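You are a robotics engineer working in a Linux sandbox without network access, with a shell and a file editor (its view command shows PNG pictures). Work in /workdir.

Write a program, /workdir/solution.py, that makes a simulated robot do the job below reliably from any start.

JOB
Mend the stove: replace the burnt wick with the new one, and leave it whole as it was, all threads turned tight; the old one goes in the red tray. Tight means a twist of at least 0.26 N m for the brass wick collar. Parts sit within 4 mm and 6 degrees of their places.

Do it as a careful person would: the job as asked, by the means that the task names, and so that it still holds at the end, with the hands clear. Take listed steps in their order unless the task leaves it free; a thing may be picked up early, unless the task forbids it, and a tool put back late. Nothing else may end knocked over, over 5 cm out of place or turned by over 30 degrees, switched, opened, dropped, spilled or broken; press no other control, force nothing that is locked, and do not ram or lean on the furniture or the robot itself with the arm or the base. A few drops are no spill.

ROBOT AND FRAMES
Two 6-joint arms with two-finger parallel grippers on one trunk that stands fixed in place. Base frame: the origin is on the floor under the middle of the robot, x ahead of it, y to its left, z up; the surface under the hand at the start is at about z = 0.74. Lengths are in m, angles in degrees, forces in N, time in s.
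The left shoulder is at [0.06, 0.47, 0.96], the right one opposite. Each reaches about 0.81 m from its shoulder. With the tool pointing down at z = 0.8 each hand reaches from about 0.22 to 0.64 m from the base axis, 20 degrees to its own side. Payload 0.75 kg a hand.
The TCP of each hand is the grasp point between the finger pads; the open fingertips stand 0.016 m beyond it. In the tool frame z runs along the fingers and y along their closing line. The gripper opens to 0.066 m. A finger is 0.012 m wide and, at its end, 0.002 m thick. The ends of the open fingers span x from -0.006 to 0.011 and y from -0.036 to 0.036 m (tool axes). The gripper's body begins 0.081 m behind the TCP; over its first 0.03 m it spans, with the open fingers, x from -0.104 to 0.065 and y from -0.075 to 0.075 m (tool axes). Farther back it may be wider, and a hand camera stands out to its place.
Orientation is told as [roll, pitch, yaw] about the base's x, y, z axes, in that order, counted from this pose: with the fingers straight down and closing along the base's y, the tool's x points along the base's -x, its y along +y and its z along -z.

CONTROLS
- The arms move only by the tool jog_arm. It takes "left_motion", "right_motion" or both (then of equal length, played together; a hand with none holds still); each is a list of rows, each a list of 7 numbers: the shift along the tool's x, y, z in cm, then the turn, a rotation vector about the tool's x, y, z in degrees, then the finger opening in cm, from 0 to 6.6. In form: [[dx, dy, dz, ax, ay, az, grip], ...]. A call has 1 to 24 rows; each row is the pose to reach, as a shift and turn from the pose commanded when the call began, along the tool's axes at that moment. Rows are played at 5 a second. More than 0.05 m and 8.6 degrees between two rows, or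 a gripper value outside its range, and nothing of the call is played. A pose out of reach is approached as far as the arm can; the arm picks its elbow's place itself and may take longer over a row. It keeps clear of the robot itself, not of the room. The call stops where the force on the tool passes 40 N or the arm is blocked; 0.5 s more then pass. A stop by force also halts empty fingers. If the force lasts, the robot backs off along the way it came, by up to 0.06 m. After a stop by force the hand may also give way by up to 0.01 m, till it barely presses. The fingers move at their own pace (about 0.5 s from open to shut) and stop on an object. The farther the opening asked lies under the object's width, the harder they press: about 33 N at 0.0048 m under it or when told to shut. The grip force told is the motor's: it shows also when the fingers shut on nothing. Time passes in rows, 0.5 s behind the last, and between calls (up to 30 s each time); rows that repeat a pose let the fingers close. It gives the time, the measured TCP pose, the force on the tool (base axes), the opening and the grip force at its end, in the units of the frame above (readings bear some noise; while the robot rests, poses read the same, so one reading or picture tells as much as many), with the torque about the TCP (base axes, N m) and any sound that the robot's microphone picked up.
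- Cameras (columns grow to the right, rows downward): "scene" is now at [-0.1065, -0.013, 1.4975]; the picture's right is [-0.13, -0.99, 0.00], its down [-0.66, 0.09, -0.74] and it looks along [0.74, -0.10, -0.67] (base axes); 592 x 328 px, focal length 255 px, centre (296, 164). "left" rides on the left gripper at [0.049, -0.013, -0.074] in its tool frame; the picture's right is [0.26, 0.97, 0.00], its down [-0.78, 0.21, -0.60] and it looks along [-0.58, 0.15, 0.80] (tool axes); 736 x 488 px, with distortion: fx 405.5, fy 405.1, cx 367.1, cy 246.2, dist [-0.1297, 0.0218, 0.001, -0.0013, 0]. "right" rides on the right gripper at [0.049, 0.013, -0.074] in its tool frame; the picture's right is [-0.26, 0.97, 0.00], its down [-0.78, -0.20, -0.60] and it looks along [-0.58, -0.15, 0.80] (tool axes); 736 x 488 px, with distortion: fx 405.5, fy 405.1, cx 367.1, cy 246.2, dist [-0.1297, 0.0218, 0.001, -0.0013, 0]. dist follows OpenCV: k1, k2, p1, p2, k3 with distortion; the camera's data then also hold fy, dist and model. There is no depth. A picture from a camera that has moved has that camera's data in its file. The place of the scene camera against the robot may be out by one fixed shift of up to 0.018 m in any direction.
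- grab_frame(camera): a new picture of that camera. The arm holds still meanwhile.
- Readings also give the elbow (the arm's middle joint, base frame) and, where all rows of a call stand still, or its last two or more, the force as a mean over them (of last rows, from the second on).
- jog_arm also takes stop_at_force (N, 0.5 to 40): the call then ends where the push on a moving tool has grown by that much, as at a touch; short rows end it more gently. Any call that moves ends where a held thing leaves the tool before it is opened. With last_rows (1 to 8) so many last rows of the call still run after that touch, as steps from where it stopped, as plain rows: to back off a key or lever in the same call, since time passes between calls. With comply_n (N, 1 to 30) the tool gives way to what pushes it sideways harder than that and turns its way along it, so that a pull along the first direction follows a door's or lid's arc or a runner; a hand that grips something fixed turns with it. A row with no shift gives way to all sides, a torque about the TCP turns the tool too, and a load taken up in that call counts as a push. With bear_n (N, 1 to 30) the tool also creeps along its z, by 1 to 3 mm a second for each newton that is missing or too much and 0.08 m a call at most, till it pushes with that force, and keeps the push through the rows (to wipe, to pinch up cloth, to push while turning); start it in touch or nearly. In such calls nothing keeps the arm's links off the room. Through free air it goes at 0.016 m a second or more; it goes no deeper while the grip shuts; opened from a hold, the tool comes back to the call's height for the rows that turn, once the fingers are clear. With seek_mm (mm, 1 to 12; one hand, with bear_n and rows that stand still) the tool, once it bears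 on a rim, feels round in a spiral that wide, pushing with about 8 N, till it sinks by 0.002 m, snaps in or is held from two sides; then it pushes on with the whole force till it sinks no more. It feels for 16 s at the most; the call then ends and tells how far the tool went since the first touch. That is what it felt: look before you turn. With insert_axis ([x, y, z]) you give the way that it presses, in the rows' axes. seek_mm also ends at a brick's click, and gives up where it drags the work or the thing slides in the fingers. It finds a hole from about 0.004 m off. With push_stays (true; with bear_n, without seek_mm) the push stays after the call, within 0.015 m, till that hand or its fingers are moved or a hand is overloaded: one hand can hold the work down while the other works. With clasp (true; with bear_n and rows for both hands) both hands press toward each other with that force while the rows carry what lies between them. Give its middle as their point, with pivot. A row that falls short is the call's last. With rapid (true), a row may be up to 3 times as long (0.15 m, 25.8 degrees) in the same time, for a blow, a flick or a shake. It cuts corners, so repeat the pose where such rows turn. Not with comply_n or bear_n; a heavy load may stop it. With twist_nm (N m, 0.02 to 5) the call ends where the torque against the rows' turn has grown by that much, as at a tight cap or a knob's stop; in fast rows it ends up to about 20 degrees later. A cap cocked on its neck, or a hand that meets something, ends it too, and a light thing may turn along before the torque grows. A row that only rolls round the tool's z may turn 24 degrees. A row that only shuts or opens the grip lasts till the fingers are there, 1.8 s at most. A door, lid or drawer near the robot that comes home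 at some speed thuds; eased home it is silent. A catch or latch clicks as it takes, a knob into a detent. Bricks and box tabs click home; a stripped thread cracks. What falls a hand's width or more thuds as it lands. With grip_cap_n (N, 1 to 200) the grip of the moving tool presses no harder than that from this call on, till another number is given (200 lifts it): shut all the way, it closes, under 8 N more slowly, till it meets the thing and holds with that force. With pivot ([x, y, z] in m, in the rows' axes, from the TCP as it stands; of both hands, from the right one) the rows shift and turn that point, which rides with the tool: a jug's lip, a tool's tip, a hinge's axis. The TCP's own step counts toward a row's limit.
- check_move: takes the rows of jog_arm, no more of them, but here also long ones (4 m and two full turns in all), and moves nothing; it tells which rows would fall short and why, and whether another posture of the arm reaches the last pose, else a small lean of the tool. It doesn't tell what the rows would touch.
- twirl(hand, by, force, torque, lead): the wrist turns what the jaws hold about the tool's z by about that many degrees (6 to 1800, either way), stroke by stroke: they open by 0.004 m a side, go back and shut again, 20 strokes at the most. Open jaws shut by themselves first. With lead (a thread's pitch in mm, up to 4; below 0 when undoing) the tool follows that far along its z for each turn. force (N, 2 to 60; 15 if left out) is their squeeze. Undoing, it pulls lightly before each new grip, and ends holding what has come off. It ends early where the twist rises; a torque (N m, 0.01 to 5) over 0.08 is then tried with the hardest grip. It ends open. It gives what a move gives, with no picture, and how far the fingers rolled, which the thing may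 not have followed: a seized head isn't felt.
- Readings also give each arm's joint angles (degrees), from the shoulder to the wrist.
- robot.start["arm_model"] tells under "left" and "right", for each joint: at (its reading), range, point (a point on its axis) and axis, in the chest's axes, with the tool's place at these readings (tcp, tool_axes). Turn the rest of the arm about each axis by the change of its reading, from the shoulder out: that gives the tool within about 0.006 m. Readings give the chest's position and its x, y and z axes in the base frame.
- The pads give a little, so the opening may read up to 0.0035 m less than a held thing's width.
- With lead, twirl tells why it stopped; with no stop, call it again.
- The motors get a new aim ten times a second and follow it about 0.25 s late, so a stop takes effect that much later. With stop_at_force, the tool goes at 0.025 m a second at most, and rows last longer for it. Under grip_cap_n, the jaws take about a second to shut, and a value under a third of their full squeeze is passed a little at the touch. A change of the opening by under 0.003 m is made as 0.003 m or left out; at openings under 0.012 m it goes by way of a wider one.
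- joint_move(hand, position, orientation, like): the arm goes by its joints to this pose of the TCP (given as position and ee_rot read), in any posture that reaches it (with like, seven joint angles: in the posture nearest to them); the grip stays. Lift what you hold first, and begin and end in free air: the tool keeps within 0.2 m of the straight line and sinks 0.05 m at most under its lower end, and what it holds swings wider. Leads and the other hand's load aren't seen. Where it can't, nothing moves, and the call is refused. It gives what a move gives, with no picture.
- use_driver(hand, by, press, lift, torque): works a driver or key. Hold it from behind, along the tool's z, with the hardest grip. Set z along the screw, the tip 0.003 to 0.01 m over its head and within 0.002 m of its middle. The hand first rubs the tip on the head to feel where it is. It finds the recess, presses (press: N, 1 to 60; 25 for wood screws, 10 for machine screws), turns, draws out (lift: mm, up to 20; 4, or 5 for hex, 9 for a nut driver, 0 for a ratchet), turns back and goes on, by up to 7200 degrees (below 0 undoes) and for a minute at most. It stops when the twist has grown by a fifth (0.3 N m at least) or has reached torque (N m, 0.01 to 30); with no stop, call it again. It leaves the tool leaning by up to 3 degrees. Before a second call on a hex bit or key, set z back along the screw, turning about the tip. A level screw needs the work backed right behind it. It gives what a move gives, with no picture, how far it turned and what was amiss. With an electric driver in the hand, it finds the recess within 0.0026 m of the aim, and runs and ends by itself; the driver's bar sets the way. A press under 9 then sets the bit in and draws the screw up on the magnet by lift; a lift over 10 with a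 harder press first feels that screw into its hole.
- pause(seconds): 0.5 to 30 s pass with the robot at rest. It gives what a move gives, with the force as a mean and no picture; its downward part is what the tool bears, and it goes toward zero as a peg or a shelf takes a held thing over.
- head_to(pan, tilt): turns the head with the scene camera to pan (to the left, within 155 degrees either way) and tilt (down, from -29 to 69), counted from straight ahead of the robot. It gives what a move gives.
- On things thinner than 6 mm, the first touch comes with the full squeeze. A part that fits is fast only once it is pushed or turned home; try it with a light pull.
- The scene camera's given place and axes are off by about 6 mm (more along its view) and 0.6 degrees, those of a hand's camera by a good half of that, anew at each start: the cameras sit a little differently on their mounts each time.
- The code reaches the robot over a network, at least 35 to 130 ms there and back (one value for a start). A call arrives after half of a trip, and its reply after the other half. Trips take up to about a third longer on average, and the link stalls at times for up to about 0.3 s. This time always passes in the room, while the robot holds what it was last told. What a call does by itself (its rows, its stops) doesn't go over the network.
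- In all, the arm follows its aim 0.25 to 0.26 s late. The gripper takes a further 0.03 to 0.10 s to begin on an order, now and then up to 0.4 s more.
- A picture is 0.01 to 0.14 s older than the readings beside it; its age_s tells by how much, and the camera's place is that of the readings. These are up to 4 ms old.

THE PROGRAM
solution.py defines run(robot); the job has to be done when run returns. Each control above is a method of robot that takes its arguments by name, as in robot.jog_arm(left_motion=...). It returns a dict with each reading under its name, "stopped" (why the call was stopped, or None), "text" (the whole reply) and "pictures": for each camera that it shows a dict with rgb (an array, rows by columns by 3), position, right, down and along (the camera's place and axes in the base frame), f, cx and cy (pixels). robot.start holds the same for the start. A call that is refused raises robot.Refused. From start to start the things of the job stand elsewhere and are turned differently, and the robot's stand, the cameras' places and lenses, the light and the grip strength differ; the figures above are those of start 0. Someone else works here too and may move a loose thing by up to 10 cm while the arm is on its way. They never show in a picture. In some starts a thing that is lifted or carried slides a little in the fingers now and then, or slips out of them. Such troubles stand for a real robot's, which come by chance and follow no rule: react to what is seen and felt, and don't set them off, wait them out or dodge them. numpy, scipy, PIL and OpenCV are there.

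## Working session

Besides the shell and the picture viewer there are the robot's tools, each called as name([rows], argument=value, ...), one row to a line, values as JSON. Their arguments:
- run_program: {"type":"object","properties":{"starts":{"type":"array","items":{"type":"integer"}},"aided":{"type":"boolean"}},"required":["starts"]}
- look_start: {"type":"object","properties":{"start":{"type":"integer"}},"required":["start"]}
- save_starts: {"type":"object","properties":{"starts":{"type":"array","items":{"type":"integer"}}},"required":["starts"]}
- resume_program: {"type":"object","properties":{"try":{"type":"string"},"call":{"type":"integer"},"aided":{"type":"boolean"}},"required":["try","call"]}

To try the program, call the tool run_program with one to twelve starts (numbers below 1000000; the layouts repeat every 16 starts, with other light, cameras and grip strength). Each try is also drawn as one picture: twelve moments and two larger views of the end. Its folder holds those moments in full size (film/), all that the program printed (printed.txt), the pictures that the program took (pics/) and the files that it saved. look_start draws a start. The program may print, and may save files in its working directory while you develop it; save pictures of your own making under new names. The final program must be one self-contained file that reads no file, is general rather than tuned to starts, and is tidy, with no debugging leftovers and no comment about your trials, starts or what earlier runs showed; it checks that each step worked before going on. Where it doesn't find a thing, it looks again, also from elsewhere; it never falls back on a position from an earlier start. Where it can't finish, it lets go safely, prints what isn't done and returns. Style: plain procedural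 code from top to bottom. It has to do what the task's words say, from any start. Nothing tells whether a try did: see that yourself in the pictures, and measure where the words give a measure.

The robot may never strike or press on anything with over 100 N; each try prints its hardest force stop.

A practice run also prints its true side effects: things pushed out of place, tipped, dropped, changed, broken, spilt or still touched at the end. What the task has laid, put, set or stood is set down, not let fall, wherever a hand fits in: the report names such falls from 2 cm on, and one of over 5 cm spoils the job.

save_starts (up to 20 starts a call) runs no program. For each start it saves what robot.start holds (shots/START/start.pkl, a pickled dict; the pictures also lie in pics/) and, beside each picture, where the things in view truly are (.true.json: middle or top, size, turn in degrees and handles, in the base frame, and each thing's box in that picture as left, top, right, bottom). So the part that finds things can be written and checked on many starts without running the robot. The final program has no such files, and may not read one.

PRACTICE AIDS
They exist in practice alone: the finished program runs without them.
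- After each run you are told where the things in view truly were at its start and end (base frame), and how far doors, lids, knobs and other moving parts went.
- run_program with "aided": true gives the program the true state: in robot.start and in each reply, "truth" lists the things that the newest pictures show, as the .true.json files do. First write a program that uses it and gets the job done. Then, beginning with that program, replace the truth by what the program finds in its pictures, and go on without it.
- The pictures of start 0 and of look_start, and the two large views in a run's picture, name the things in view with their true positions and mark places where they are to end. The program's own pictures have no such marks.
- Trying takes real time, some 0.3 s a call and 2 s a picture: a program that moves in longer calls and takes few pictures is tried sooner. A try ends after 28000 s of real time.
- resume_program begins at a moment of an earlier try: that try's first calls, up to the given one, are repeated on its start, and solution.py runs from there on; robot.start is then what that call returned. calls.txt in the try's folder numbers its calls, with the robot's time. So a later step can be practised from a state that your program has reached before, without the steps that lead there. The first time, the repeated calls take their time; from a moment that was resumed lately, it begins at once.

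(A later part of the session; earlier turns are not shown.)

```bash
cd /workdir && cat src/60_see.py
```

```text
# ---------------------------------------------------------------- looking

SEEN = 0.35     # the share of a model's edges that must match for the thing to count as seen


def finger_cover(gap):
    """Solids, in the tool's frame, that take in all of the fingers that the hand camera can see."""
    wedge = [(9, -1, 17), (-3, -1, 17), (9, 2.7, 17), (-3, 2.7, 17), (-21, -1, -70), (-21, 30, -70),
             (20.5, 27, -40), (20.5, -1, -40), (19.5, 30, -70)]
    knuckle = [(x, y, z) for x, z in ((18, -34), (25, -38), (28.5, -45), (27, -53), (18, -70), (5, -70))
               for y in (2, 27)]
    return both_fingers(wedge, 'unknown', gap) + both_fingers(knuckle, 'unknown', gap)


def both_fingers(corners, colour, gap):
    return [hull([(x, side * y, z) for x, y, z in corners], colour, pose((0, side * gap / 2, 0))) for side in (1, -1)]


def look(arm):
    """A picture of the hand camera, with its pose and what hides parts of it."""
    view = prepare(world.robot.grab_frame(camera=arm.name)['pictures'][arm.name])
    view.update(pose=tool(arm) @ arm.mount, cover=moved(inv(arm.mount), finger_cover(arm.gap)))
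    return view


def look_from_head(pan, tilt):
    for arm in world.arms.values():
        if not arm.held:
            go_to_rest(arm)
    call('head_to', pan=pan, tilt=tilt)
    picture = world.robot.grab_frame(camera='scene')['pictures']['scene']
    return dict(prepare(picture), pose=pose(world.head_error) @ camera_pose(picture), cover=[])


def viewing_pose(arm, target, distance, lean=0, turn=0, spin=0):
    """A pose within reach, as near as may be to the one asked for, from which the hand camera faces target."""
    for scale in (1, 0.85, 1.2, 0.7, 1.45):
        for more in (0, 10, 20, 30):
            axes = hand_pose((0, 0, 0), heading_to(arm, target) + turn, lean + more, spin)
            camera = axes @ arm.mount
            goal = pose(target - scale * distance * camera[:3, 2] - camera[:3, 3]) @ axes
            if reachable(arm, goal) and shortfall(arm, posture(arm, goal), obstacles(), CLEARANCE) < 0:
                return goal
    return None


def look_at(arm, target, distance, **way):
    arm.opening = OPEN
    goal = viewing_pose(arm, target, distance, **way)
    if goal is None:
        raise Trouble(f'the {arm.name} hand cannot get a view of {np.round(target, 2)}')
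    take_turn(arm)
    travel(arm, goal)
    return look(arm)


def seen_from(view, frame, solids, others):
    """Solids at frame, all that may hide them, and the way up, in the camera's frame."""
    camera = inv(view['pose'])
    return moved(camera @ frame, solids), view['cover'] + moved(camera, others), camera[:3, 2]


def locate(view, solids, frame, free, others=(), tries=3):
    """Fits solids that lie near frame; `free` are twists in the base frame. Gives the fit, with the new frame."""
    camera = inv(view['pose'])
    spins = free[:, 3:] @ camera[:3, :3].T
    twists = np.c_[free[:, :3] @ camera[:3, :3].T + np.cross(camera[:3, 3], spins), spins]
    result = fit(view, *seen_from(view, frame, solids, others), twists, (camera @ frame)[:3, 3], tries)
    result['frame'] = view['pose'] @ result['motion'] @ camera @ frame
    return result


def surroundings(without):
    """The solids, in the base frame, of all known things but these."""
    return [solid for thing in world.things if root(thing).known and thing not in without
            for solid in moved(thing.frame, thing.solids)]


def observe(view, thing, shifts, turns, frame=None):
    """Measures a thing, with what rests on it, near where it should be: True, False, or None if it is hidden."""
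    frame = thing.frame if frame is None else frame
    solids, others = pile_solids(thing), surroundings(pile(thing))
    if len(visible_edges(view, *seen_from(view, frame, solids, others))[0]) < 30:
        return None
    result = locate(view, solids, frame, freedoms(pose(apply(frame, (0, 0, thing.height / 2))), shifts, turns), others)
    if result['share'] < SEEN:
        return False
    shift_pile(thing, result['frame'])
    return True


def observe_standing(view, thing, shift=0.006):
    """Measures a thing that stands flat on the table."""
    flat = pose((*thing.frame[:2, 3], world.table), (0, 0, bearing(thing.frame[:, 0])))
    return observe(view, thing, (shift, shift, 0.0015), (0.4, 0.4, 3 if thing.period else 0), flat)


def observe_held(view, arm):
    """Measures how the held part sits in the fingers."""
    part = arm.held
    for scale in (1, 3):
        free = freedoms(tool(arm), np.array([0.002, 0.001, 0.002]) * scale, np.array([2, 3, 2]) * scale)
        result = locate(view, part.solids, part.frame, free, surroundings([part]))
        if result['share'] > SEEN + 0.15 / scale:
            part.frame = result['frame']
            arm.grip = inv(part.frame) @ tool(arm)
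            return True
    return False


def is_round(solid):
    return 'points' in solid and norm(solid['at'][:2, 2:]) < 0.005


def best_yaw(view, solids, frame, period):
    """Turns a frame about its own axis till the handles, knobs and bars among the solids match best."""
    odd, plain = [s for s in solids if not is_round(s)], [s for s in solids if is_round(s)]

    def match(turned_frame):
        points, normals, steps = visible_edges(view, *seen_from(view, turned_frame, odd, moved(frame, plain)))
        if not len(points):
            return 0
        return (np.tanh(response(view, 'coarse', project(view, points)[:, None], normals, steps) / 0.2) - 0.2).sum()

    return max((spun(frame, yaw) for yaw in np.arange(0, period, 2.5)), key=match)


# ---------------------------------------------------------------- calibrating

def calibrate_mount(arm):
    """Finds the camera's place on the hand from the open fingers, held over bare table."""
    tips = [(x, y, z) for xs, width, z in (((7.9, -1.9), 1.7, 16), ((14.5, -8.6), 15.2, -16))
            for x in xs for y in (0, width)]
    shafts = [(x, y, z) for xs, width, z in (((15.5, -9.6), 16, -14), ((30, -20), 36, -60))
              for x in xs for y in (-1, width)]
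    for aside in (0.3, 0.15, 0.4):
        spot = free_spot(0.1, [arm], (0.45, arm.side * aside))
        view = look_at(arm, spot.frame[:3, 3], 0.22)
        fits = []
        for depth in (-0.005, 0, 0.005):
            guess = pose((0, 0, depth)) @ inv(arm.mount)
            result = fit(view, moved(guess, both_fingers(tips, 'black', arm.gap)),
                         moved(guess, both_fingers(shafts, 'unknown', arm.gap)), np.array([0, 0, -1.0]),
                         freedoms(np.eye(4), 0.003, 0.3), guess[:3, 3])
            fits.append((result['share'], inv(result['motion'] @ guess)))
        share, mount = max(fits, key=lambda pair: pair[0])
        if share > 0.45:
            arm.mount = mount
            return
    raise GiveUp(f'the {arm.name} camera does not show its fingers')


def solve_calibration(arm, sightings, stove, stove_fixed):
    """Joint offsets, camera mount and stove pose that best explain how the hand camera saw the stove."""
    def unpack(x):
        place = pose(stove[:3, 3] + x[9:12], (0, 0, bearing(stove[:, 0]) + x[12]))
        return x[:6], x[6:9], place, arm.mount @ pose(x[13:16], x[16:])

    def misses(x):
        offsets, shift, place, mount = unpack(x)
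        out = [offsets / (0.5, 0.5, 0.5, 3, 3, 3), x[13:] / (0.0004, 0.0004, 0.0015, 0.3, 0.3, 0.3),
               [(place[2, 3] - world.table) / 0.003], x[9:13] / (0.0003, 0.0003, 0.0003, 0.3) * stove_fixed]
        drift = []
        for angles, seen in sightings:
            frame = pose(shift) @ forward(arm.chain, angles + offsets)[0]
            gap, turn = gap_between(frame @ mount @ seen, place)
            out += [gap / 0.0007, turn / (0.2, 0.2, 0.4)]
            drift.append(frame[:3, 3] - forward(arm.chain, angles)[0][:3, 3])
        return np.concatenate(out + [np.mean(drift, 0) / 0.004])

    scale = [1] * 6 + [0.003] * 6 + [1] + [0.001] * 3 + [0.3] * 3
    solution = least_squares(misses, np.zeros(19), loss='soft_l1', f_scale=2, x_scale=scale)
    return unpack(solution.x), np.sqrt(np.mean(solution.fun ** 2))


def sight_stove(view, first):
    """The stove's pose as an uncalibrated arm sees it, or None."""
    tank = world.tank
    solids, frame, others = pile_solids(tank), tank.frame, surroundings(pile(tank))
    about = pose(view['pose'][:3, 3])
    wide = np.vstack([freedoms(about, 0.012, 2.5), freedoms(frame, 0, (0, 0, 2))])
    result = locate(view, [s for s in solids if is_round(s) or not first], frame, wide, others, tries=6)
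    frame = best_yaw(view, solids, result['frame'], 360) if first else result['frame']
    result = locate(view, solids, frame, freedoms(frame, 0.003, (1.5, 1.5, 3)), others)
    return result['frame'] if result['share'] > SEEN else None


def calibrate(arm):
    """Learns where this hand and its camera truly are, from several views of the stove."""
    if arm.calibrated:
        return
    tank, sightings = world.tank, []
    stove_fixed = any(other.calibrated for other in world.arms.values())
    calibrate_mount(arm)
    ways = [(10, 30, 0), (-5, 0, 0), (20, 0, 0), (8, -30, 0), (15, 0, -80), (15, 15, 40), (25, -15, 0), (5, 15, -40)]
    for lean, turn, spin in ways:
        top = max(extent(thing, thing.frame)[4] for thing in pile(tank))
        target = np.r_[tank.frame[:2, 3], world.table + 0.6 * (top - world.table)]
        way = dict(lean=lean, turn=turn * arm.side, spin=spin * arm.side)
        if viewing_pose(arm, target, 0.29, **way) is None:
            continue
        view = look_at(arm, target, 0.29, **way)
        frame = sight_stove(view, first=not sightings and not stove_fixed)
        if frame is None:
            continue
        sightings.append((arm.angles.copy(), inv(view['pose']) @ frame))
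        stove = tank.frame if stove_fixed else frame
        (arm.offsets, arm.shift, stove, mount), miss = solve_calibration(arm, sightings, stove, stove_fixed)
        shift_pile(tank, stove)
        if len(sightings) >= (3 if stove_fixed else 5) and miss < 1.5:
            arm.mount, arm.calibrated = mount, True
            world.table = world.table if stove_fixed else stove[2, 3]
            return
    raise GiveUp(f'the {arm.name} arm could not be calibrated on the stove')


# ---------------------------------------------------------------- finding

HEAD_VIEWS = (0, 48), (25, 42), (-25, 42), (10, 58)
WORK_AREA = np.array([0.45, 0.0])


def resting_pose(thing, tilt, yaw):
    """The thing's frame when it rests, tilted so far, with its middle over the origin."""
    turn = Rotation.from_euler('ZY', [yaw, tilt], degrees=True).as_matrix()
    outline = thing.solids[0]['points'] + (0, thing.solids[0]['at'][2, 3] - thing.height / 2)
    lowest = (outline @ (-np.sin(np.radians(tilt)), np.cos(np.radians(tilt)))).min()
    lowest = min(lowest, -thing.height / 2 * abs(turn[2, 2]))
    return pose((0, 0, -lowest), turn) @ pose((0, 0, -thing.height / 2))


def lying_tilt(thing):
    return min(range(55, 110), key=lambda tilt: apply(resting_pose(thing, tilt, 0), (0, 0, thing.height / 2))[2])


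def attitudes(thing):
    """The ways in which a thing may rest on the table."""
    yaws = range(0, 90, 15) if thing.period == 90 else [0]
    ways = [pose(turn=(0, 0, yaw)) for yaw in yaws]
    if thing.fallen:
        ways += [resting_pose(thing, 180, yaw) for yaw in yaws]
        ways += [resting_pose(thing, lying_tilt(thing), yaw) for yaw in range(0, 360, 20) if thing.height > 0.03]
    return ways


def square(count):
    """The points of a square grid, from -count to count."""
    line = np.arange(-count, count + 1.0)
    return np.stack([*np.meshgrid(line, line), np.zeros((len(line),) * 2)], -1)


def on_table(place):
    return world.near_edge < place[0] < world.far_edge


def detail(patch, blur):
    """The mid-sized contrasts of a colour patch, relative to its brightness."""
    patch = np.asarray(patch, np.float32)
    sharp, smooth = (cv2.GaussianBlur(patch, (0, 0), sigma) for sigma in (blur, 4))
    return ((sharp - smooth) @ OPPONENT.T / (smooth.mean(2, keepdims=True) + 0.3 * patch.mean() + 1)).astype(np.float32)


def scan_cell(view, solids, others, ways, middle, size, cell, side):
    """Compares a square of the table with the solids' looks in each attitude; gives scored poses."""
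    camera, eye = inv(view['pose']), view['pose'][:3, 3]
    step, half = size / 14, 18
    centre = apply(camera @ pose(cell) @ ways[0], middle)
    across = unit(np.cross((0, 1, 0), centre))
    axes = step * np.array([across, np.cross(unit(centre), across), (0, 0, 0)])
    grid = centre + square(half + int(0.7 * side / step)) @ axes
    pixels = project(view, grid).astype(np.float32)
    zoom = step * view['focal'][0] / centre[2]
    patch = cv2.remap(cv2.GaussianBlur(view['rgb'], (0, 0), 0.4 * zoom), pixels, None, cv2.INTER_LINEAR,
                      borderMode=cv2.BORDER_REPLICATE)
    rays = (grid / grid[..., 2:])[::2, ::2]
    hidden = np.isfinite(cast(view['cover'] + moved(camera, others), rays.reshape(-1, 3), camera[:3, 2])[0])
    hidden = maximum_filter(hidden.reshape(rays.shape[:2]), 2).repeat(2, 0).repeat(2, 1)[:len(grid), :len(grid)]
    seen = detail(patch, 0.8) * (in_picture(view, pixels) & ~hidden)[..., None]
    found = []
    for way in ways:
        frame = pose(cell) @ way
        level = apply(frame, middle)
        rays = (apply(camera, level) + square(half) @ axes).reshape(-1, 3)
        depths, colours = cast(moved(camera @ frame, solids), rays / rays[:, 2:], camera[:3, 2])
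        outline = maximum_filter(np.isfinite(depths).reshape(2 * half + 1, -1), 5).astype(np.float32)
        expected = detail(np.nan_to_num(colours, nan=40).reshape(*outline.shape, 3), np.hypot(0.9, 0.7 / zoom))
        expected *= outline[..., None]
        energy = cv2.matchTemplate((seen ** 2).sum(2), outline, cv2.TM_CCORR) + 0.002 * outline.sum()
        scores = cv2.matchTemplate(seen, expected, cv2.TM_CCORR) / norm(expected) / np.sqrt(energy)
        for row, column in np.argwhere((scores == maximum_filter(scores, 9)) & (scores > 0.2)):
            ray = apply(view['pose'], grid[row + half, column + half]) - eye
            shift = eye + ray * (level[2] - eye[2]) / ray[2] - level
            if np.abs(shift).max() < 0.65 * side and on_table(level + shift):
                found.append((scores[row, column], pose(shift) @ frame))
    return found


def search(view, thing, centre, span):
    """Where a thing may rest on the table within `span` of centre: fits, the best first."""
    group, eye = pile(thing), view['pose'][:3, 3]
    solids, others = pile_solids(thing), surroundings(group)
    plain = [solid for solid in solids if is_round(solid) or thing.period == 90]
    top = max((inv(thing.frame) @ other.frame)[2, 3] + other.height for other in group)
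    middle, size = np.array([0, 0, top / 2]), np.hypot(thing.radius, top / 2)
    centre = np.r_[centre[:2], world.table]
    side = 0.2 * norm(centre - eye)
    found = []
    for cell in centre + side * square(int(span / side + 0.5)).reshape(-1, 3):
        shown = in_picture(view, project(view, apply(inv(view['pose']), cell)), -20)
        if shown and any(on_table(cell + (k * side / 2, 0, 0)) for k in (-1, 1)):
            found += scan_cell(view, plain, others, attitudes(thing), middle, size, cell, side)
    results = []
    for likeness, frame in sorted(found, key=lambda pair: -pair[0])[:12 if thing.fallen else 4]:
        free = freedoms(pose(apply(frame, middle)), (size / 12, size / 12, 0.003), (1, 1, 6) if tilt_of(frame) < 1 else (3, 3, 8))
        result = dict(locate(view, plain, frame, free, others, tries=1), likeness=likeness)
        if result['share'] > SEEN and result['count'] > 6:
            results.append(result)
    results.sort(key=lambda result: -result['share'] - result['likeness'])
    for result in results[:1] if thing.period > 90 else []:
        result['frame'] = best_yaw(view, solids, result['frame'], thing.period)
    return results


def survey():
    """Notes roughly where the head camera shows the stove, the tray and the new wick."""
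    wanted = [world.tank, world.tray, world.new_wick]
    for pan, tilt in HEAD_VIEWS:
        view = look_from_head(pan, tilt)
        for thing in wanted:
            for result in [] if thing.known else search(view, thing, WORK_AREA, 0.75)[:1]:
                shift_pile(thing, result['frame'])
                thing.known = True
        if all(thing.known for thing in wanted):
            return
    if not world.tank.known:
        raise GiveUp('the stove is nowhere to be seen')


def inspect(thing, place, span, distance):
    """Searches round a place with a hand camera; tells whether the thing is there."""
    place = np.r_[place[:2], world.table + thing.height / 2]
    for arm in sorted(world.arms.values(), key=lambda arm: norm(place - shoulder(arm)) - 0.25 * arm.calibrated):
        if viewing_pose(arm, place, distance) is not None:
            calibrate(arm)
            for result in search(look_at(arm, place, distance), thing, place, span)[:1]:
                shift_pile(thing, result['frame'])
                thing.known = True
            break
    return thing.known


def find(thing):
    """Looks for a thing: round its last place, then with the head, then all over the table."""
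    thing.known, thing.on = False, None
    if on_table(middle_of(thing)) and inspect(thing, middle_of(thing), 0.16, 0.32):
        return
    for pan, tilt in HEAD_VIEWS[:2]:
        for result in search(look_from_head(pan, tilt), thing, WORK_AREA, 0.75)[:2]:
            if inspect(thing, result['frame'][:3, 3], 0.06, 0.28):
                return
    places = [np.array([x, world.tank.frame[1, 3] + y]) for x in (0.35, 0.55) for y in np.arange(-0.5, 0.6, 0.25)]
    for place in sorted(places, key=lambda place: norm(place - middle_of(thing)[:2])):
        if inspect(thing, place, 0.16, 0.34):
            return
    raise GiveUp(f'the {thing.name} is nowhere to be found')
```

```bash
cd /workdir && cat src/70_carry.py
```

```text
# ---------------------------------------------------------------- carrying

PAD = 0.003         # the middle of the finger pads along the tool's x
PRESS = 0.004       # how far the command goes on beyond a touch
THREAD = 0.006      # how high the collar sits before its thread takes


def free_spot(radius, arms, near, reach=(0.31, 0.55)):
    """The patch of bare table nearest to `near` that is within the arms' reach and not kept for a part."""
    stove = world.tank.frame[:3, 3]
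    spots = (square(70) * 0.01 + (WORK_AREA[0], stove[1], world.table)).reshape(-1, 3)
    x, aside = spots[:, 0], np.abs(spots[:, 1] - stove[1])
    good = (x - radius > world.near_edge + 0.03) & (x + radius < stove[0] + 0.03 + 0.35 * aside)
    good &= aside + radius < 0.63
    for arm in arms:
        distance = norm((spots - shoulder(arm))[:, :2], axis=1)
        good &= (distance > reach[0]) & (distance < reach[1])
    taken = obstacles() + [extent(spot, spot.frame) for spot in world.parks.values()]
    room = np.min([norm(spots[:, :2] - other[:2], axis=1) - other[2] for other in taken], 0) - radius
    good &= room > 0.015
    if not good.any():
        raise GiveUp('there is no room on the table')
    cost = norm(spots[:, :2] - near, axis=1) + 10 * np.maximum(0.05 - room, 0)
    spot = new_thing('table', [], 0, 0, 1000 * radius)
    spot.frame = pose(spots[good][cost[good].argmin()])
    return spot


def choose_parks(arm):
    """Keeps a spot beside the stove for each part, so that those that come off last stand nearest."""
    for part in [world.spreader, world.collar] + world.covers[1:]:
        near = world.tank.frame[:2, 3] + (-0.15, (0.4 if part.out else 0.08) * arm.side)
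        world.parks[part] = free_spot(part.radius, [arm], near, (0.30 + part.out, 0.55 + part.out))


def place_on(part, base):
    """The part's frame when it stands on base, but for a turn about its axis."""
    rise = part.seat - base.seat + THREAD * (part is world.collar) if base is part.guide else base.floor
    return pose(apply(base.frame, (0, 0, rise)), root(base).frame[:3, :3])


def headroom(part, frame, base):
    """How far a part at frame must rise to be clear of the pile of base."""
    others = [thing for thing in pile(root(base)) if thing is not part] if base else []
    top = max([world.table] + [extent(thing, thing.frame)[4] for thing in others])
    return max(top - extent(part, frame)[3], 0) + CLEARANCE


def hover(arm, frame, grip, height):
    """Tool pose for holding a part `height` above frame, tipped about its foot as far as the reach demands."""
    for tip in (0, 2, 4, 7):
        turn = pose(turn=tip * toward(heading_to(arm, frame[:3, 3]) - 90))[:3, :3]
        goal = pose(frame[:3, 3] + (0, 0, height), turn @ frame[:3, :3]) @ grip
        if reachable(arm, goal):
            return goal
    return None


def workable(arm, part, frame, grip, base):
    """Whether the hand can hold the part so at frame, and lift it, without touching anything else."""
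    if not reachable(arm, frame @ grip):
        return False
    around = obstacles([part] + (pile(root(base)) if base else []))
    return (shortfall(arm, posture(arm, frame @ grip), around, 0.002) < 0
            and hover(arm, frame, grip, max(0.035, headroom(part, frame, base))) is not None)


def grips(arm, part):
    """Tool poses, in the part's frame, that take it as it rests; the most natural first."""
    heading = bearing(toward(heading_to(arm, middle_of(part))) @ part.frame[:3, :3])
    for turn in (0, -30, 30, -60, 60, -90, 90):
        yaw = heading + turn
        if part.period == 90:
            yaw = 45 + 90 * round((yaw - 45) / 90)
        for lean in part.leans:
            position = (0, 0, part.grip_height) - part.out * toward(yaw)
            yield hand_pose(position, yaw, lean, part.spin * arm.side) @ pose((-PAD, 0, 0))


def yaw_for(arm, part, base, grip):
    """The turn of the part on base with which this grip can set it there, or None."""
    frame = place_on(part, base)
    if base is part.guide and part.period:
        yaws = [0] if part.period > 90 else [0, 90, -90, 180]
    else:
        facing = -(frame @ spun(grip, part.spin * arm.side))[:3, 0] + (frame @ grip)[:3, 2]
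        yaws = heading_to(arm, frame[:3, 3]) - bearing(facing) + np.array([0, -25, 25, -50, 50, -80, 80])
    return next((yaw for yaw in yaws if workable(arm, part, spun(frame, yaw), grip, base)), None)


def plan_carry(part, base):
    """An arm and a grip that take the part from where it is to base, or None."""
    for arm in sorted(world.arms.values(), key=lambda arm: arm is not world.worker):
        for grip in grips(arm, part):
            if workable(arm, part, part.frame, grip, part.on) and yaw_for(arm, part, base, grip) is not None:
                return arm, grip
    return None


def plan_relay(part):
    """A spot on the table where both arms can take the part, with the arm and grip that bring it there."""
    for reach in (0.6, 0.66):
        try:
            spot = free_spot(part.radius, world.arms.values(), (0.36, 0), (0.31, reach))
        except GiveUp:
            continue
        plan = plan_carry(part, spot)
        if plan and norm(spot.frame[:2, 3] - part.frame[:2, 3]) > 0.01:
            return spot, plan
    raise GiveUp(f'the {part.name} cannot be brought to its place from where it is')


def centre_on_guide(part):
    """Notes a part that sits on its guide as being exactly on its axis, so that errors do not add up."""
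    place = place_on(part, part.guide)
    off = inv(place) @ part.frame
    shift_pile(part, place @ pose((0, 0, off[2, 3] * (part is world.collar)), (0, 0, bearing(off[:, 0]))))


def confirm(view, part):
    """Measures a part and what it rests on; tells whether it is there."""
    if part.on is None:
        return bool(observe(view, part, (0.008, 0.008, 0.002), (1.5, 1.5, 4 if part.period else 0)))
    observe_standing(view, root(part))
    play_room = 0.005 if part.on is world.tray else 0.0015
    return bool(observe(view, part, (play_room, play_room, 0.002), (2, 2, 3 if part.period else 0)))


def check_base(view, base):
    """Looks past the held part at where it is to go; a shift of a few millimetres is taken for a poor view."""
    bottom = root(base)
    before = bottom.frame
    if observe_standing(view, bottom, 0.008 if base is world.tray else 0.003) is False:
        bottom.known = False
        raise Trouble(f'the {bottom.name} is not where it was')
    if norm(bottom.frame[:2, 3] - before[:2, 3]) < 0.005:
        shift_pile(bottom, before)


def take(arm, part):
    """Shuts the fingers on the part that lies between them."""
    set_fingers(arm, 0, part.squeeze)
    if abs(arm.gap - part.width) > 0.002 + 0.06 * part.width:
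        set_fingers(arm, part.opening)
        raise Trouble(f'the fingers did not close on the {part.name} as they should')
    arm.held, arm.grip = part, inv(part.frame) @ tool(arm)


def lift_off(arm):
    """Lifts the held part straight off what it rests on."""
    part = arm.held
    frame = tool_at(arm, arm.aim) @ inv(arm.grip)
    height = headroom(part, frame, part.on)
    part.on = None
    stops = [hover(arm, frame, arm.grip, share * height) for share in (0.55, 1)]
    if stops[-1] is None or move(arm, *stops, step=0.007):
        raise Trouble(f'the {part.name} does not come up')
    settle(arm, 0.005)


def pick_up(arm, part, grip):
    calibrate(arm)
    take_turn(arm)
    arm.opening = part.opening
    travel(arm, hover(arm, part.frame, grip, 0.035))
    if not confirm(look(arm), part):
        root(part).known = False
        raise Trouble(f'the {part.name} is not where it was')
    goal = part.frame @ grip
    if move(arm, raised(goal, 0.025), goal):
        raise Trouble(f'the hand was stopped on its way down to the {part.name}')
    settle(arm, 0.0013)
    take(arm, part)
    lift_off(arm)


def wiggle(arm, centre, radius):
    """Circles the pressing hand, so that a part that has caught on a rim finds its way in."""
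    circle = [pose(radius * min(1, k / 4) * toward(45 * k)) @ centre for k in range(1, 14)]
    move(arm, *circle, centre)


def lower(arm, goal, entry):
    """Lowers the held part to goal, minding the fit that begins `entry` above it; tells whether it got there."""
    target = goal @ arm.grip
    move(arm, raised(target, entry + 0.006))
    settle(arm, 0.0008 if entry else 0.002)
    for level in [entry - 0.006] * (entry > 0.015) + [0]:
        for radius in (0.004, 0.006, 0.008, None):
            move(arm, raised(target, level - PRESS), step=0.004)
            height = tool(arm)[2, 3] - target[2, 3]
            if height < level + (0.003 if entry else 0.008):
                break
            if radius is None or not entry:
                return False
            wiggle(arm, raised(target, height - PRESS), radius)
    if entry:
        move(arm, raised(target, height))
    return True


def let_go(arm):
    """Takes the push off the held part and opens the fingers."""
    part, arm.held = arm.held, None
    arm.trim, arm.aim = np.zeros(6), arm.angles.copy()
    press(arm, 0)
    set_fingers(arm, part.opening)


def set_down(arm, base):
    """Carries the held part to base, sets it there and looks at how it sits."""
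    part = arm.held
    yaw = yaw_for(arm, part, base, arm.grip)
    if yaw is None:
        raise Trouble(f'the {part.name} cannot be set on the {base.name} with this grip')
    goal = spun(place_on(part, base), yaw)
    height = headroom(part, goal, base)
    travel(arm, hover(arm, goal, arm.grip, height))
    view = look(arm)
    observe_held(view, arm)
    if base.solids:
        check_base(view, base)
    goal = spun(place_on(part, base), yaw)
    if not lower(arm, goal, part.entry if base is part.guide else 0):
        move(arm, hover(arm, goal, arm.grip, height))
        raise Trouble(f'the {part.name} does not go down on the {base.name}')
    let_go(arm)
    part.frame, part.on, part.fallen = goal, base if base.solids else None, False
    move(arm, hover(arm, goal, arm.grip, 0.035))
    if not confirm(look(arm), part):
        part.known, part.on, part.fallen = False, None, True
        raise Trouble(f'the {part.name} did not stay where it was set')


def in_place(part, base):
    """Whether the part sits on base as it should."""
    if not part.known or holder(part) or part.on is not (base if base.solids else None):
        return False
    off = inv(place_on(part, base)) @ part.frame
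    if base is not part.guide:
        return norm(off[:2, 3]) < 0.025 and abs(off[2, 3]) < 0.006 and tilt_of(off) < 8
    turn = (bearing(off[:, 0]) + part.period / 2) % part.period - part.period / 2 if part.period else 0
    sunk = THREAD * (part is world.collar)
    return norm(off[:2, 3]) < 0.004 and -0.004 - sunk < off[2, 3] < 0.003 and tilt_of(off) < 3.2 and abs(turn) < 3.5


def holder(part):
    return next((arm for arm in world.arms.values() if arm.held is part), None)


def put_aside(arm):
    """Sets the held part on the nearest free patch of table."""
    part = arm.held
    set_down(arm, free_spot(part.radius, [arm], middle_of(part)[:2]))


def carry_on(part, base, rest_first):
    """Does the next thing that it takes to get a part onto base."""
    arm, base_lost = holder(part), base.solids and not root(base).known
    if arm and (rest_first or base_lost):
        put_aside(arm)
    elif arm:
        set_down(arm, base)
    elif base_lost:
        find(root(base))
    elif not root(part).known:
        find(root(part))
    else:
        plan = plan_carry(part, base)
        stop, (arm, grip) = (base, plan) if plan else plan_relay(part)
        pick_up(arm, part, grip)
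        set_down(arm, stop)


def bring(part, base):
    """Brings a part onto base from wherever it is, and tries again where a step fails."""
    failures = 0
    for _ in range(15):
        if in_place(part, base):
            if base is part.guide:
                centre_on_guide(part)
            return
        try:
            carry_on(part, base, rest_first=failures % 3 == 2)
        except Trouble as trouble:
            print(f'Trying again: {trouble}.')
            failures += 1
    raise GiveUp(f'the {part.name} could not be set on the {base.name}')
```

```bash
cd /workdir && cat src/80_job.py; cat dev/dbg2.py; cat dev/mk.sh dev/cut.sh dev/x1.py
```

```text
# ---------------------------------------------------------------- the collar

WRIST_END = 160     # degrees that the wrist turns either way in a stroke
TIGHT = 0.26        # N m that the collar needs
TWIST = 0.40        # N m that it is given


def collar_height():
    """How far the collar stands above the place where its thread is home."""
    return (inv(world.tank.frame) @ world.collar.frame)[2, 3] - world.collar.seat


def over_collar(yaw):
    return hand_pose(apply(world.collar.frame, (0, 0, world.collar.grip_height)), yaw)


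def measure_collar(arm):
    if not confirm(look(arm), world.collar):
        world.tank.known = False
        raise Trouble('the collar is not where it was')
    centre_on_guide(world.collar)


def close_on_collar(arm, wrist):
    collar = world.collar
    if norm(tool(arm)[:3, 3] - over_collar(0)[:3, 3]) > 0.01:
        heading = heading_to(arm, collar.frame[:3, 3])
        take_turn(arm)
        arm.opening = collar.opening
        travel(arm, raised(over_collar(heading), 0.035))
        measure_collar(arm)
        move(arm, over_collar(heading))
    roll(arm, wrist - arm.side * arm.aim[5])
    measure_collar(arm)
    move(arm, over_collar(bearing(-tool_at(arm, arm.aim)[:3, 0])))
    settle(arm, 0.001)
    take(arm, collar)


def grip_collar(arm, wrist):
    """Takes the collar anew, with the wrist's axis on its own and the wrist turned anticlockwise by so much."""
    if arm.held:
        let_go(arm)
    for _ in range(4):
        try:
            if not world.tank.known:
                find(world.tank)
            return close_on_collar(arm, wrist)
        except Trouble as trouble:
            print(f'Trying again: {trouble}.')
            move(arm, raised(tool(arm), 0.035))
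    raise GiveUp('the collar cannot be gripped')


def collar_is_free(arm):
    """Pulls lightly on the held collar; it stays up only if it comes without the tank."""
    start, collar = tool(arm), world.collar
    move(arm, raised(start, 0.016), step=0.004)
    collar.on = None
    if tool(arm)[2, 3] - start[2, 3] > 0.007:
        observe(look(arm), world.tank, (0.002, 0.002, 0.004), (0.5, 0.5, 0))
    free, collar.on = collar_height() > THREAD + 0.004, world.tank
    if not free:
        move(arm, start, step=0.004)
    return free


def unscrew_collar(arm):
    """Turns the collar off its thread, stroke by stroke; the hand presses at first so that the tank stays put."""
    for stroke in range(10):
        grip_collar(arm, -WRIST_END)
        last_turn = collar_height() > THREAD - 0.0018 or stroke > 3
        if stroke == 0:
            press(arm, 10)
            roll(arm, 18, step=3)
            if abs(arm.torque[2]) > TWIST:
                raise GiveUp('the collar does not come loose')
            press(arm, 0)
        roll(arm, WRIST_END - arm.side * arm.aim[5], step=15)
        try:
            if last_turn and collar_is_free(arm):
                return lift_off(arm)
        except Trouble as trouble:
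            if world.collar.fallen:
                return print(f'Trying again: {trouble}.')
            raise
    raise GiveUp('the collar does not come off its thread')


def run_collar_down(arm):
    """Turns the collar down its thread till it meets its seat; gives the torque that friction alone showed."""
    friction = []
    for _ in range(8):
        grip_collar(arm, WRIST_END)
        height = collar_height()
        press(arm, 4)
        if not roll(arm, -2 * WRIST_END, step=14 if height > 0.0033 else 7, twist_nm=0.15):
            friction.append(arm.torque[2])
        elif height < 0.003:
            return np.median(friction) if friction else 0.1
    raise GiveUp('the collar does not run down its thread')


def tighten_collar(arm, friction):
    """Tightens the collar in small steps, pressing so that the tank stays put; grips anew where it slips."""
    best = 0
    for wrist in (20, 55, 5, 40, -10):
        grip_collar(arm, wrist)
        press(arm, 12)
        twists = [0]
        while len(twists) < 14 and max(twists) - 0.12 < twists[-1] < TWIST:
            roll(arm, -2)
            twists.append(arm.torque[2] - friction)
        best = max(best, *twists)
        roll(arm, 2)
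        if best >= TWIST:
            break
    let_go(arm)
    move(arm, raised(tool(arm), 0.035))
    measure_collar(arm)
    if best < TIGHT + 0.04 or collar_height() > 0.002:
        raise GiveUp(f'the collar is not tight (it took {best:.2f} N m)')


# ---------------------------------------------------------------- the job

def get_ready():
    """Finds the things, and calibrates the arm that is nearer to the stove."""
    survey()
    rough = world.tank.frame[:3, 3].copy()
    world.worker = min(world.arms.values(), key=lambda arm: norm(rough - shoulder(arm)))
    world.far_edge = rough[0] + 0.17
    calibrate(world.worker)
    world.head_error = np.r_[(world.tank.frame[:3, 3] - rough)[:2], 0]
    for thing in (world.tray, world.new_wick):
        shift_pile(thing, pose(world.head_error) @ thing.frame)
    choose_parks(world.worker)


def mend_stove(to_do):
    """Does the job, striking each stage off the list as it is done."""
    w = world
    get_ready()
    for part in reversed(w.covers):
        bring(part, w.parks[part])
    unscrew_collar(w.worker)
    bring(w.collar, w.parks[w.collar])
    to_do.pop(0)
    bring(w.old_wick, w.tray)
    to_do.pop(0)
    bring(w.new_wick, w.tank)
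    to_do.pop(0)
    bring(w.collar, w.tank)
    tighten_collar(w.worker, run_collar_down(w.worker))
    to_do.pop(0)
    for part in w.covers:
        bring(part, part.guide)
    to_do.pop(0)


def stand_back(arm):
    """Leaves what the hand holds on the table, or on its thread, and gets the hand clear."""
    try:
        if arm.held and arm.held.on is None:
            put_aside(arm)
    except (Trouble, GiveUp) as trouble:
        print(f'While putting a part aside: {trouble}.')
    try:
        if arm.held and arm.held.on is None:
            move(arm, raised(tool(arm), world.table - extent(arm.held, arm.held.frame)[3]), stop_at_force=10)
        if arm.held:
            let_go(arm)
            move(arm, raised(tool(arm), 0.035))
        go_to_rest(arm)
    except Trouble as trouble:
        print(f'While standing back: {trouble}.')


def run(robot):
    vars(world).update(robot=robot, table=0.74, near_edge=0.22, far_edge=0.76, head_error=np.zeros(3), parks={})
    world.arms = {hand: new_arm(robot.start, hand) for hand in ('left', 'right')}
    describe_things()
    to_do = ['taking the stove apart', 'putting the burnt wick in the red tray', 'fitting the new wick',
             'screwing the collar tight', 'putting the stove together']
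    try:
        mend_stove(to_do)
    except (Trouble, GiveUp) as trouble:
        print(f'Stopped: {trouble}.')
    for arm in sorted(world.arms.values(), key=lambda arm: arm.held is None):
        stand_back(arm)
    print('Not done: ' + ', '.join(to_do) + '.' if to_do else 'The stove is mended.')


# ================= dev hooks
import pickle, time, os, traceback
np.set_printoptions(precision=4,suppress=True,linewidth=200)
def P(*a): open('dbg.txt','a').write(' '.join(str(x) for x in a)+'\n')
DBG=Record(n=0,calls=0,t=0,truth={},depth=0,t0=time.time(),last=None)
TN={'tank':'paraffin stove tank','red tray':'red tray','burnt wick':'burnt wick','new wick':'new wick','wick collar':'collar','flame spreader':'spreader','burner cone':'cone','chimney':'chimney','top plate':'top plate','pan rest':'pan rest'}
def fmt(T): return f"{(T[:3,3]*1000).round(1)} {turn_of(T).round(1)}"
class Spy:
    def __init__(s,r): s.r=r;s.start=r.start;s.Refused=r.Refused
    def __getattr__(s,k):
        def f(**kw):
            r=getattr(s.r,k)(**kw);DBG.calls+=1;DBG.last=r
            if 'time_s' in r: DBG.t=r['time_s']
            if k=='grab_frame': DBG.truth={x['name']:x for x in r.get('truth') or []}
            ex={a:b for a,b in r.items() if not a.startswith(('left_','right_','chest','head pan','time_s','text','pictures','truth','stopped','taken','stops so')) and 'joints allow' not in a}
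            if r.get('stopped') or ex: P('  #',DBG.calls,k,'stopped:',r.get('stopped'),ex);r['stopped']=r.get('stopped') and r['stopped'][:20]
            return r
        return f
def snap(): return pickle.dumps({k:v for k,v in vars(world).items() if k!='robot'})
def save_state(tag):
    os.makedirs('s',exist_ok=True);open(f's/{DBG.calls:03d}_{tag.replace(" ","_")}.pkl','wb').write(snap())
class _U(pickle.Unpickler):
    def find_class(s,m,n): return Record if n=='Record' else super().find_class(m,n)
def load_state(robot,path):
    vars(world).update(_U(open(path,'rb')).load());world.robot=Spy(robot);DBG.calls=int(os.path.basename(path)[:3])
import sys,types
_m=sys.modules.setdefault('recmod',types.ModuleType('recmod'));_m.Record=Record;Record.__module__='recmod'
def keepview(v,name):
    DBG.n+=1;v['id']=DBG.n;os.makedirs('v',exist_ok=True)
    pickle.dump(dict(pic=dict(rgb=v['rgb'].astype('uint8'),f=v['focal'][0],fy=v['focal'][1],cx=v['centre'][0],cy=v['centre'][1],dist=v['dist']),pose=v['pose'],cover=v['cover'],hand=name,truth=DBG.truth,call=DBG.calls,world=snap()),open(f'v/{DBG.n:03d}.pkl','wb'))
    P('  '*DBG.depth+f'look {DBG.n} {name} call {DBG.calls}');return v
_look=look;_lfh=look_from_head
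def look(arm): return keepview(_look(arm),arm.name)
def look_from_head(p,t): return keepview(_lfh(p,t),'scene')
def truth_of(th):
    for n,x in DBG.truth.items():
        if TN.get(th.name,'?') in n and 'centre' in x and 'goal' not in n:
            return f"truth d={((middle_of(th)-x['centre'])*1000).round(0)} tilt {x.get('tilt')} yaw {x.get('yaw')}"
    return ''
def armstat(arm):
    s,t=gap_between(tool_at(arm,arm.aim),tool(arm))
    return f"p={(tool(arm)[:3,3]*1000).round(1)} err={(s*1000).round(1)} {norm(t):.1f}deg F={arm.force} Tz={arm.torque[2]} gap={arm.gap*1000:.1f}"
def short(a): return a.name if isinstance(a,Record) else (str(round(float(a),4)) if isinstance(a,(int,float,np.floating)) else '.')
def hook(name,after=None,enter=True,state=False):
    fn=globals()[name]
    def w(*a,**k):
        head=f"{name}({','.join(short(x) for x in a)}{','+str(k) if k else ''})";c0=DBG.calls
        if state: save_state(name+'_'+'_'.join(short(x) for x in a))
        if enter: P('  '*DBG.depth+head,f'[call {DBG.calls} t {DBG.t:.0f} real {time.time()-DBG.t0:.0f}]')
        DBG.depth+=enter
        try: r=fn(*a,**k)
        except (Trouble,GiveUp) as e:
            if not getattr(e,'seen',0): P('  '*DBG.depth+'!!',head,e);e.seen=1
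            raise
        finally: DBG.depth-=enter
        if after: P('  '*DBG.depth+head,'->',after(r,c0,*a))
        return r
    globals()[name]=w
_locate=locate
def locate(*a,**k):
    r=_locate(*a,**k);DBG.fit=(r,a[2]);return r
def fitstat(th):
    r,f=DBG.fit;c=(0,0,th.height/2)
    return f"sh {r['share']:.2f} n {r['count']:.0f} moved {((apply(r['frame'],c)-apply(f,c))*1000).round(1)} {turn_of(r['frame']@inv(f)).round(1)} at {(th.frame[:3,3]*1000).round(1)} tilt {tilt_of(th.frame):.1f} yaw {bearing(th.frame[:,0])-90:.1f} {truth_of(th)}"
hook('observe',lambda r,c,v,th,*a:f"{r} "+(fitstat(th) if r is not None else ''),False)
hook('observe_held',lambda r,c,v,arm:f"{r} "+fitstat(arm.held),False)
hook('sight_stove',lambda r,c,*a:fitstat(world.tank),False)
hook('search',lambda r,c,v,th,*a:[f"sh {x['share']:.2f} li {x['likeness']:.2f} n {x['count']:.0f} {(x['frame'][:3,3]*1000).round()} tilt {tilt_of(x['frame']):.0f} yaw {bearing(x['frame'][:,0]):.0f}" for x in r[:3]],False)
hook('solve_calibration',lambda r,c,arm,*a:f"miss {r[1]:.2f} off {r[0][0].round(2)} shift {(r[0][1]*1000).round(1)} stove {fmt(r[0][2])} mount {fmt(inv(arm.mount)@r[0][3])}",False)
hook('calibrate_mount',lambda r,c,arm:fmt(arm.mount),False)
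hook('free_spot',lambda r,c,*a:r.frame[:3,3],False)
hook('plan_carry',lambda r,c,*a:r and f"{r[0].name} lean {tilt_of(r[1]@pose(turn=(180,0,0))):.0f}",False)
for _n in('move','travel','settle','roll','set_fingers','press'): hook(_n,lambda r,c,arm,*a:f"{r or ''} calls {DBG.calls-c} {armstat(arm)} q6={arm.angles[5]:.1f}",False)
for _n in('pick_up','set_down','lift_off','wiggle','let_go','put_aside','find','grip_collar','survey'): hook(_n)
for _n in('lower','collar_is_free','inspect'): hook(_n,lambda r,*a:r)
hook('collar_height',lambda r,*a:round(r*1000,2),False)
for _n in('bring','unscrew_collar','run_collar_down','tighten_collar'): hook(_n,state=True)
_ip=in_place
def in_place(part,base):
    r=_ip(part,base)
    if r or (part.on is base and part.known): P('  in_place',part.name,base.name,r,fmt(inv(place_on(part,base))@part.frame))
    return r
_run=run
def run(robot):
    try: _run(Spy(robot))
    except Exception: P(traceback.format_exc());raise
    P('END calls',DBG.calls,'t',DBG.t,'real',round(time.time()-DBG.t0),'cpu',round(time.process_time()))
def load_view_state(robot,path):
    import io
    d=pickle.load(open(path,'rb'));vars(world).update(_U(io.BytesIO(d['world'])).load());world.robot=Spy(robot);DBG.calls=d['call'];DBG.n=int(os.path.basename(path)[:3])
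    for a in world.arms.values():
        if a.name+'_position' in robot.start: take_reading(a,robot.start)
def ty(n):
    return next((f"{x.get('yaw')}/{x['centre']}" for k,x in DBG.truth.items() if n in k and 'centre' in x),None)
#!/bin/bash
cd /workdir; cat src/*.py dev/dbg2.py "$@" > solution.py
#!/bin/bash
# usage: cut.sh run from-pattern to-pattern
awk -v a="$2" -v b="$3" 'index($0,a){f=1} f&&b!=""&&index($0,b)&&!index($0,a){exit} f' /workdir/runs/$1/dbg.txt | sed -e 's/  */ /g' -e 's/\[ /[/g' -e 's/left,//' -e 's/,\.//g' -e 's/ real [0-9]*//' | cut -c1-${4:-190}

def run(robot):
    load_view_state(robot,'/workdir/runs/017_start1/v/045.pkl');arm=world.worker
    look(arm);P('start',ty('collar'),ty('tank'))
    move(arm, over_collar(bearing(-tool_at(arm, arm.aim)[:3, 0])));settle(arm,0.001);take(arm,world.collar)
    def step(d,press):
        rows=[[0,0,0,0,0,d,0]]*4
        r=call('jog_arm',left_motion=rows,bear_n=press)
        world.robot.grab_frame(camera='left')
        P(f"d {d} q6 {arm.angles[5]:.1f} z {tool(arm)[2,3]*1000:.1f} Tz {arm.torque[2]} F {arm.force} gap {arm.gap} collar {ty('collar')} tank {ty('tank')}",r['text'][:0],r['stopped'])
    for k in range(3): step(0,12)
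    for k in range(8): step(-3,12)
    for k in range(26): step(2,12)
    for k in range(10): step(2,25)
    for k in range(16): step(-2,25)
```

```bash
cd /workdir && ls runs | tail -30; for s in 2 3 4 5 6 8 9 10 11 12 13 15; do echo "== $s"; cat runs/019_start$s/printed.txt | head -20; tail -1 runs/019_start$s/dbg.txt; done
```

```text
005_start7
006_start1
006_start5
007_start0
008_start0
009_start0
010_start0
011_start0
012_start0
013_start0
014_start0
015_start0
016_start0
017_start0
017_start1
017_start15
017_start7
018_start1
019_start10
019_start11
019_start12
019_start13
019_start15
019_start2
019_start3
019_start4
019_start5
019_start6
019_start8
019_start9
== 2
Trying again: the burner cone does not come up.
Trying again: the burner cone slipped out of the fingers.
Stopped: the burner cone cannot be brought to its place from where it is.
Not done: taking the stove apart, putting the burnt wick in the red tray, fitting the new wick, screwing the collar tight, putting the stove together.
END calls 97 t 222.9 real 330 cpu 30
== 3
Trying again: the left hand cannot reach [ 0.54  -0.013  0.781].
Trying again: the burnt wick cannot be set on the red tray with this grip.
The stove is mended.
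END calls 469 t 934.3 real 1323 cpu 35
== 4
Trying again: the burnt wick is not where it was.
Trying again: the burnt wick cannot be set on the red tray with this grip.
Trying again: the right hand cannot reach [ 0.605 -0.054  0.788].
Trying again: the burnt wick cannot be set on the red tray with this grip.
Trying again: the burnt wick cannot be set on the red tray with this grip.
Trying again: the wick collar does not go down on the tank.
The stove is mended.
END calls 529 t 1087.7 real 1485 cpu 42
== 5
Trying again: the red tray is not where it was.
Stopped: the burnt wick cannot be brought to its place from where it is.
Not done: putting the burnt wick in the red tray, fitting the new wick, screwing the collar tight, putting the stove together.
END calls 177 t 372.9 real 591 cpu 22
== 6
Trying again: the burnt wick cannot be set on the red tray with this grip.
Trying again: the burnt wick cannot be set on the red tray with this grip.
Trying again: the burnt wick cannot be set on the red tray with this grip.
Trying again: the burnt wick cannot be set on the red tray with this grip.
Trying again: the burnt wick cannot be set on the red tray with this grip.
Trying again: the burnt wick cannot be set on the red tray with this grip.
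Trying again: the burnt wick cannot be set on the red tray with this grip.
Trying again: the burnt wick cannot be set on the red tray with this grip.
Stopped: the new wick cannot be brought to its place from where it is.
Not done: fitting the new wick, screwing the collar tight, putting the stove together.
END calls 253 t 515.9 real 748 cpu 28
== 8
The stove is mended.
END calls 424 t 847.5 real 1203 cpu 33
== 9
Trying again: the fingers did not close on the burner cone as they should.
Trying again: the burner cone does not go down on the tank.
Trying again: the burner cone slipped out of the fingers.
Trying again: the top plate slipped out of the fingers.
The stove is mended.
END calls 519 t 1077.8 real 1512 cpu 42
== 10
The stove is mended.
END calls 427 t 841.2 real 1213 cpu 34
== 11
The stove is mended.
END calls 457 t 914.8 real 1299 cpu 36
== 12
Trying again: the top plate slipped out of the fingers.
Stopped: the top plate is nowhere to be found.
Not done: taking the stove apart, putting the burnt wick in the red tray, fitting the new wick, screwing the collar tight, putting the stove together.
END calls 87 t 198.3 real 289 cpu 25
== 13
The stove is mended.
END calls 408 t 831.6 real 1130 cpu 33
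== 15
Trying again: the top plate slipped out of the fingers.
Stopped: the top plate cannot be brought to its place from where it is.
Not done: taking the stove apart, putting the burnt wick in the red tray, fitting the new wick, screwing the collar tight, putting the stove together.
END calls 45 t 104.5 real 166 cpu 14
```

```bash
cd /workdir && ls runs/019_start3 runs/019_start3/film; cat runs/019_start3/calls.txt | head -5; ls start0 start0/pics; cat start0/pics/000_scene.true.json 2>/dev/null | head -60
```

```text
runs/019_start3:
calls.txt
dbg.txt
film
film.png
pics
printed.txt
s
solution.py
v

runs/019_start3/film:
00_0s.png
01_45s.png
02_80s.png
03_115s.png
04_169s.png
05_240s.png
06_299s.png
07_416s.png
08_572s.png
09_709s.png
10_832s.png
11_934s.png
1 3.4 s jog_arm
2 8.5 s jog_arm
3 9.9 s head_to
4 10.0 s grab_frame
5 16.4 s jog_arm
start0:
pics

start0/pics:
000_left.json
000_left.png
000_right.json
000_right.png
000_scene.json
000_scene.png
```

View /workdir/runs/019_start3/film.png

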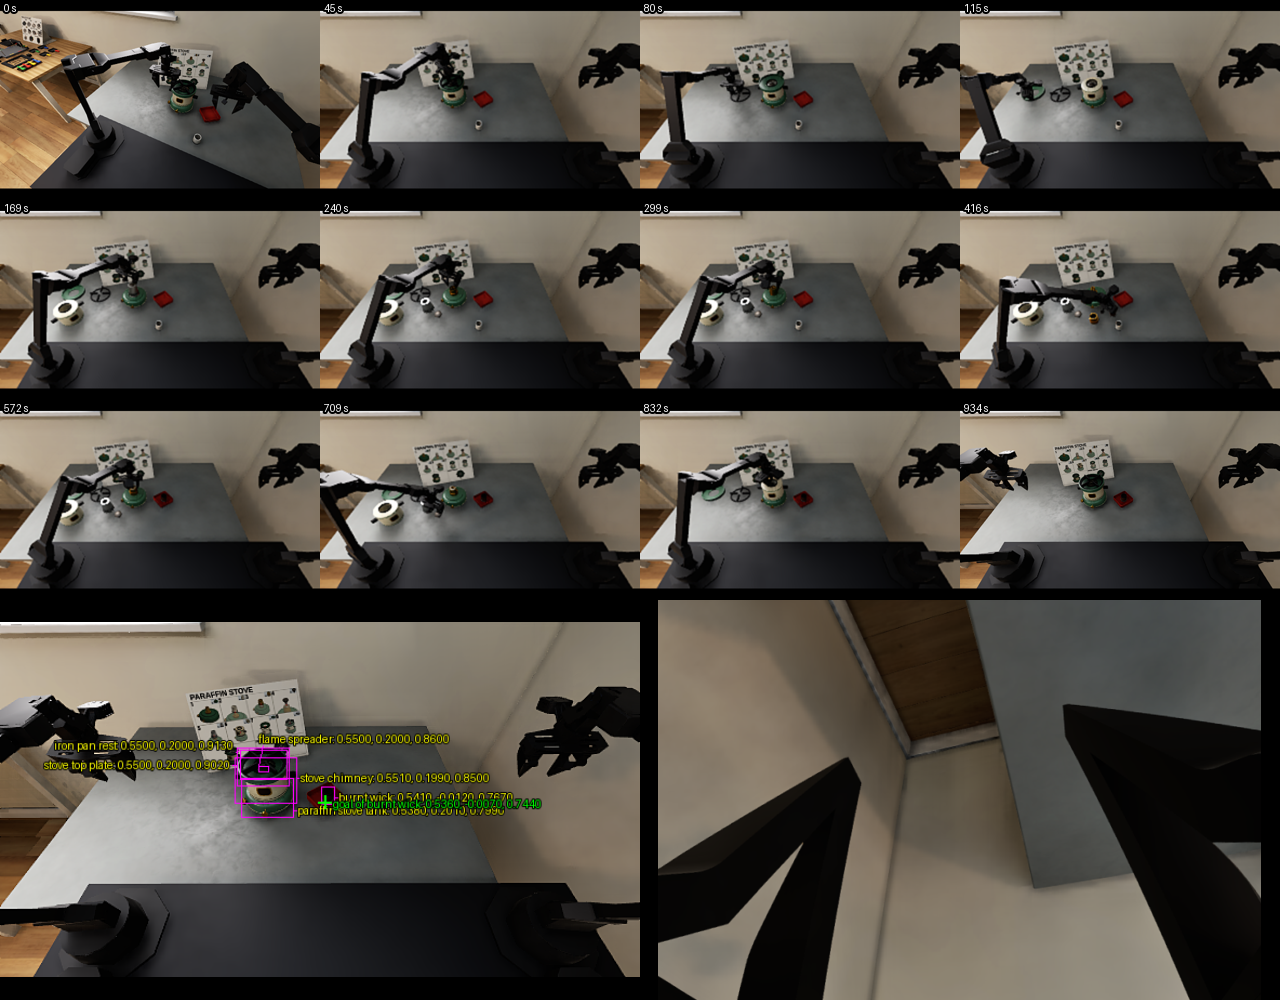

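```bash
cd /workdir && grep -n "left the tool" runs/*/dbg.txt | cut -c1-260; echo; bash dev/cut.sh 019_start12 'bring(top plate' 'find(' 220
```

```text
runs/019_start12/dbg.txt:82:  # 47 jog_arm stopped: stopped in row 4 (left hand): the held thing left the tool; the commanded pose is now the measured one {}
runs/019_start15/dbg.txt:81:  # 42 jog_arm stopped: stopped in row 7 (left hand): the held thing left the tool; the commanded pose is now the measured one {}
runs/019_start2/dbg.txt:136:  # 79 jog_arm stopped: stopped in row 14 (left hand): the held thing left the tool; the commanded pose is now the measured one {}
runs/019_start9/dbg.txt:606:  # 414 jog_arm stopped: stopped in row 5 (left hand): the held thing left the tool; the commanded pose is now the measured one {}
runs/019_start9/dbg.txt:692:  # 467 jog_arm stopped: stopped in row 6 (left hand): the held thing left the tool; the commanded pose is now the measured one {}

bring(top plate,table) [call 41 t 94]
 plan_carry(top plate,table) -> left lean 0
 pick_up(top plate) [call 41 t 94]
 travel(.) -> calls 1 p=[481.5 193.7 950.2] err=[-1.2 0.5 -2.5] 0.4deg F=[0.1 -0.8 -1.1] Tz=0.0 gap=29.6 q6=-93.5
 look 12 left call 43
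 observe(.,tank) -> True sh 0.65 n 133 moved [0.3 -0.5 1.2] [-0.4 -0.1 0.4] at [551.1 152.2 741.9] tilt 0.4 yaw -88.6 truth d=[12. 1. -26.] tilt 0 yaw -90.0
 observe(.,top plate) -> True sh 0.72 n 78 moved [-0.1 0.1 -0.4] [0.8 0.3 -0. ] at [550.6 153.3 893.5] tilt 0.5 yaw -88.6 truth d=[1. 3. 1.] tilt 0 yaw -90.0
 move(.) -> calls 1 p=[482.4 193.5 918.4] err=[-0.1 0.5 -0.6] 0.1deg F=[-0.4 -0.3 0.1] Tz=-0.01 gap=29.6 q6=-93.4
 settle(0.0013) -> calls 0 p=[482.4 193.5 918.4] err=[-0.1 0.5 -0.6] 0.1deg F=[-0.4 -0.3 0.1] Tz=-0.01 gap=29.6 q6=-93.4
 set_fingers(0.0,200.0) -> calls 1 p=[482.4 192. 918.7] err=[-0.1 -1. -0.3] 0.4deg F=[4. -2. 3.] Tz=-0.11 gap=4.9 q6=-93.5
 lift_off(left) [call 45 t 104]
 move(.,{'step': 0.007}) -> calls 1 p=[479.9 194.9 942.7] err=[-2.6 1.9 -9.6] 1.3deg F=[-1.6 1.3 -4. ] Tz=-0.03 gap=4.9 q6=-93.5
 # 47 jog_arm stopped: stopped in row 4 (left hand): the held thing left the tool; the commanded pose is now the measured one {}
 !! settle(0.005) the top plate slipped out of the fingers
```

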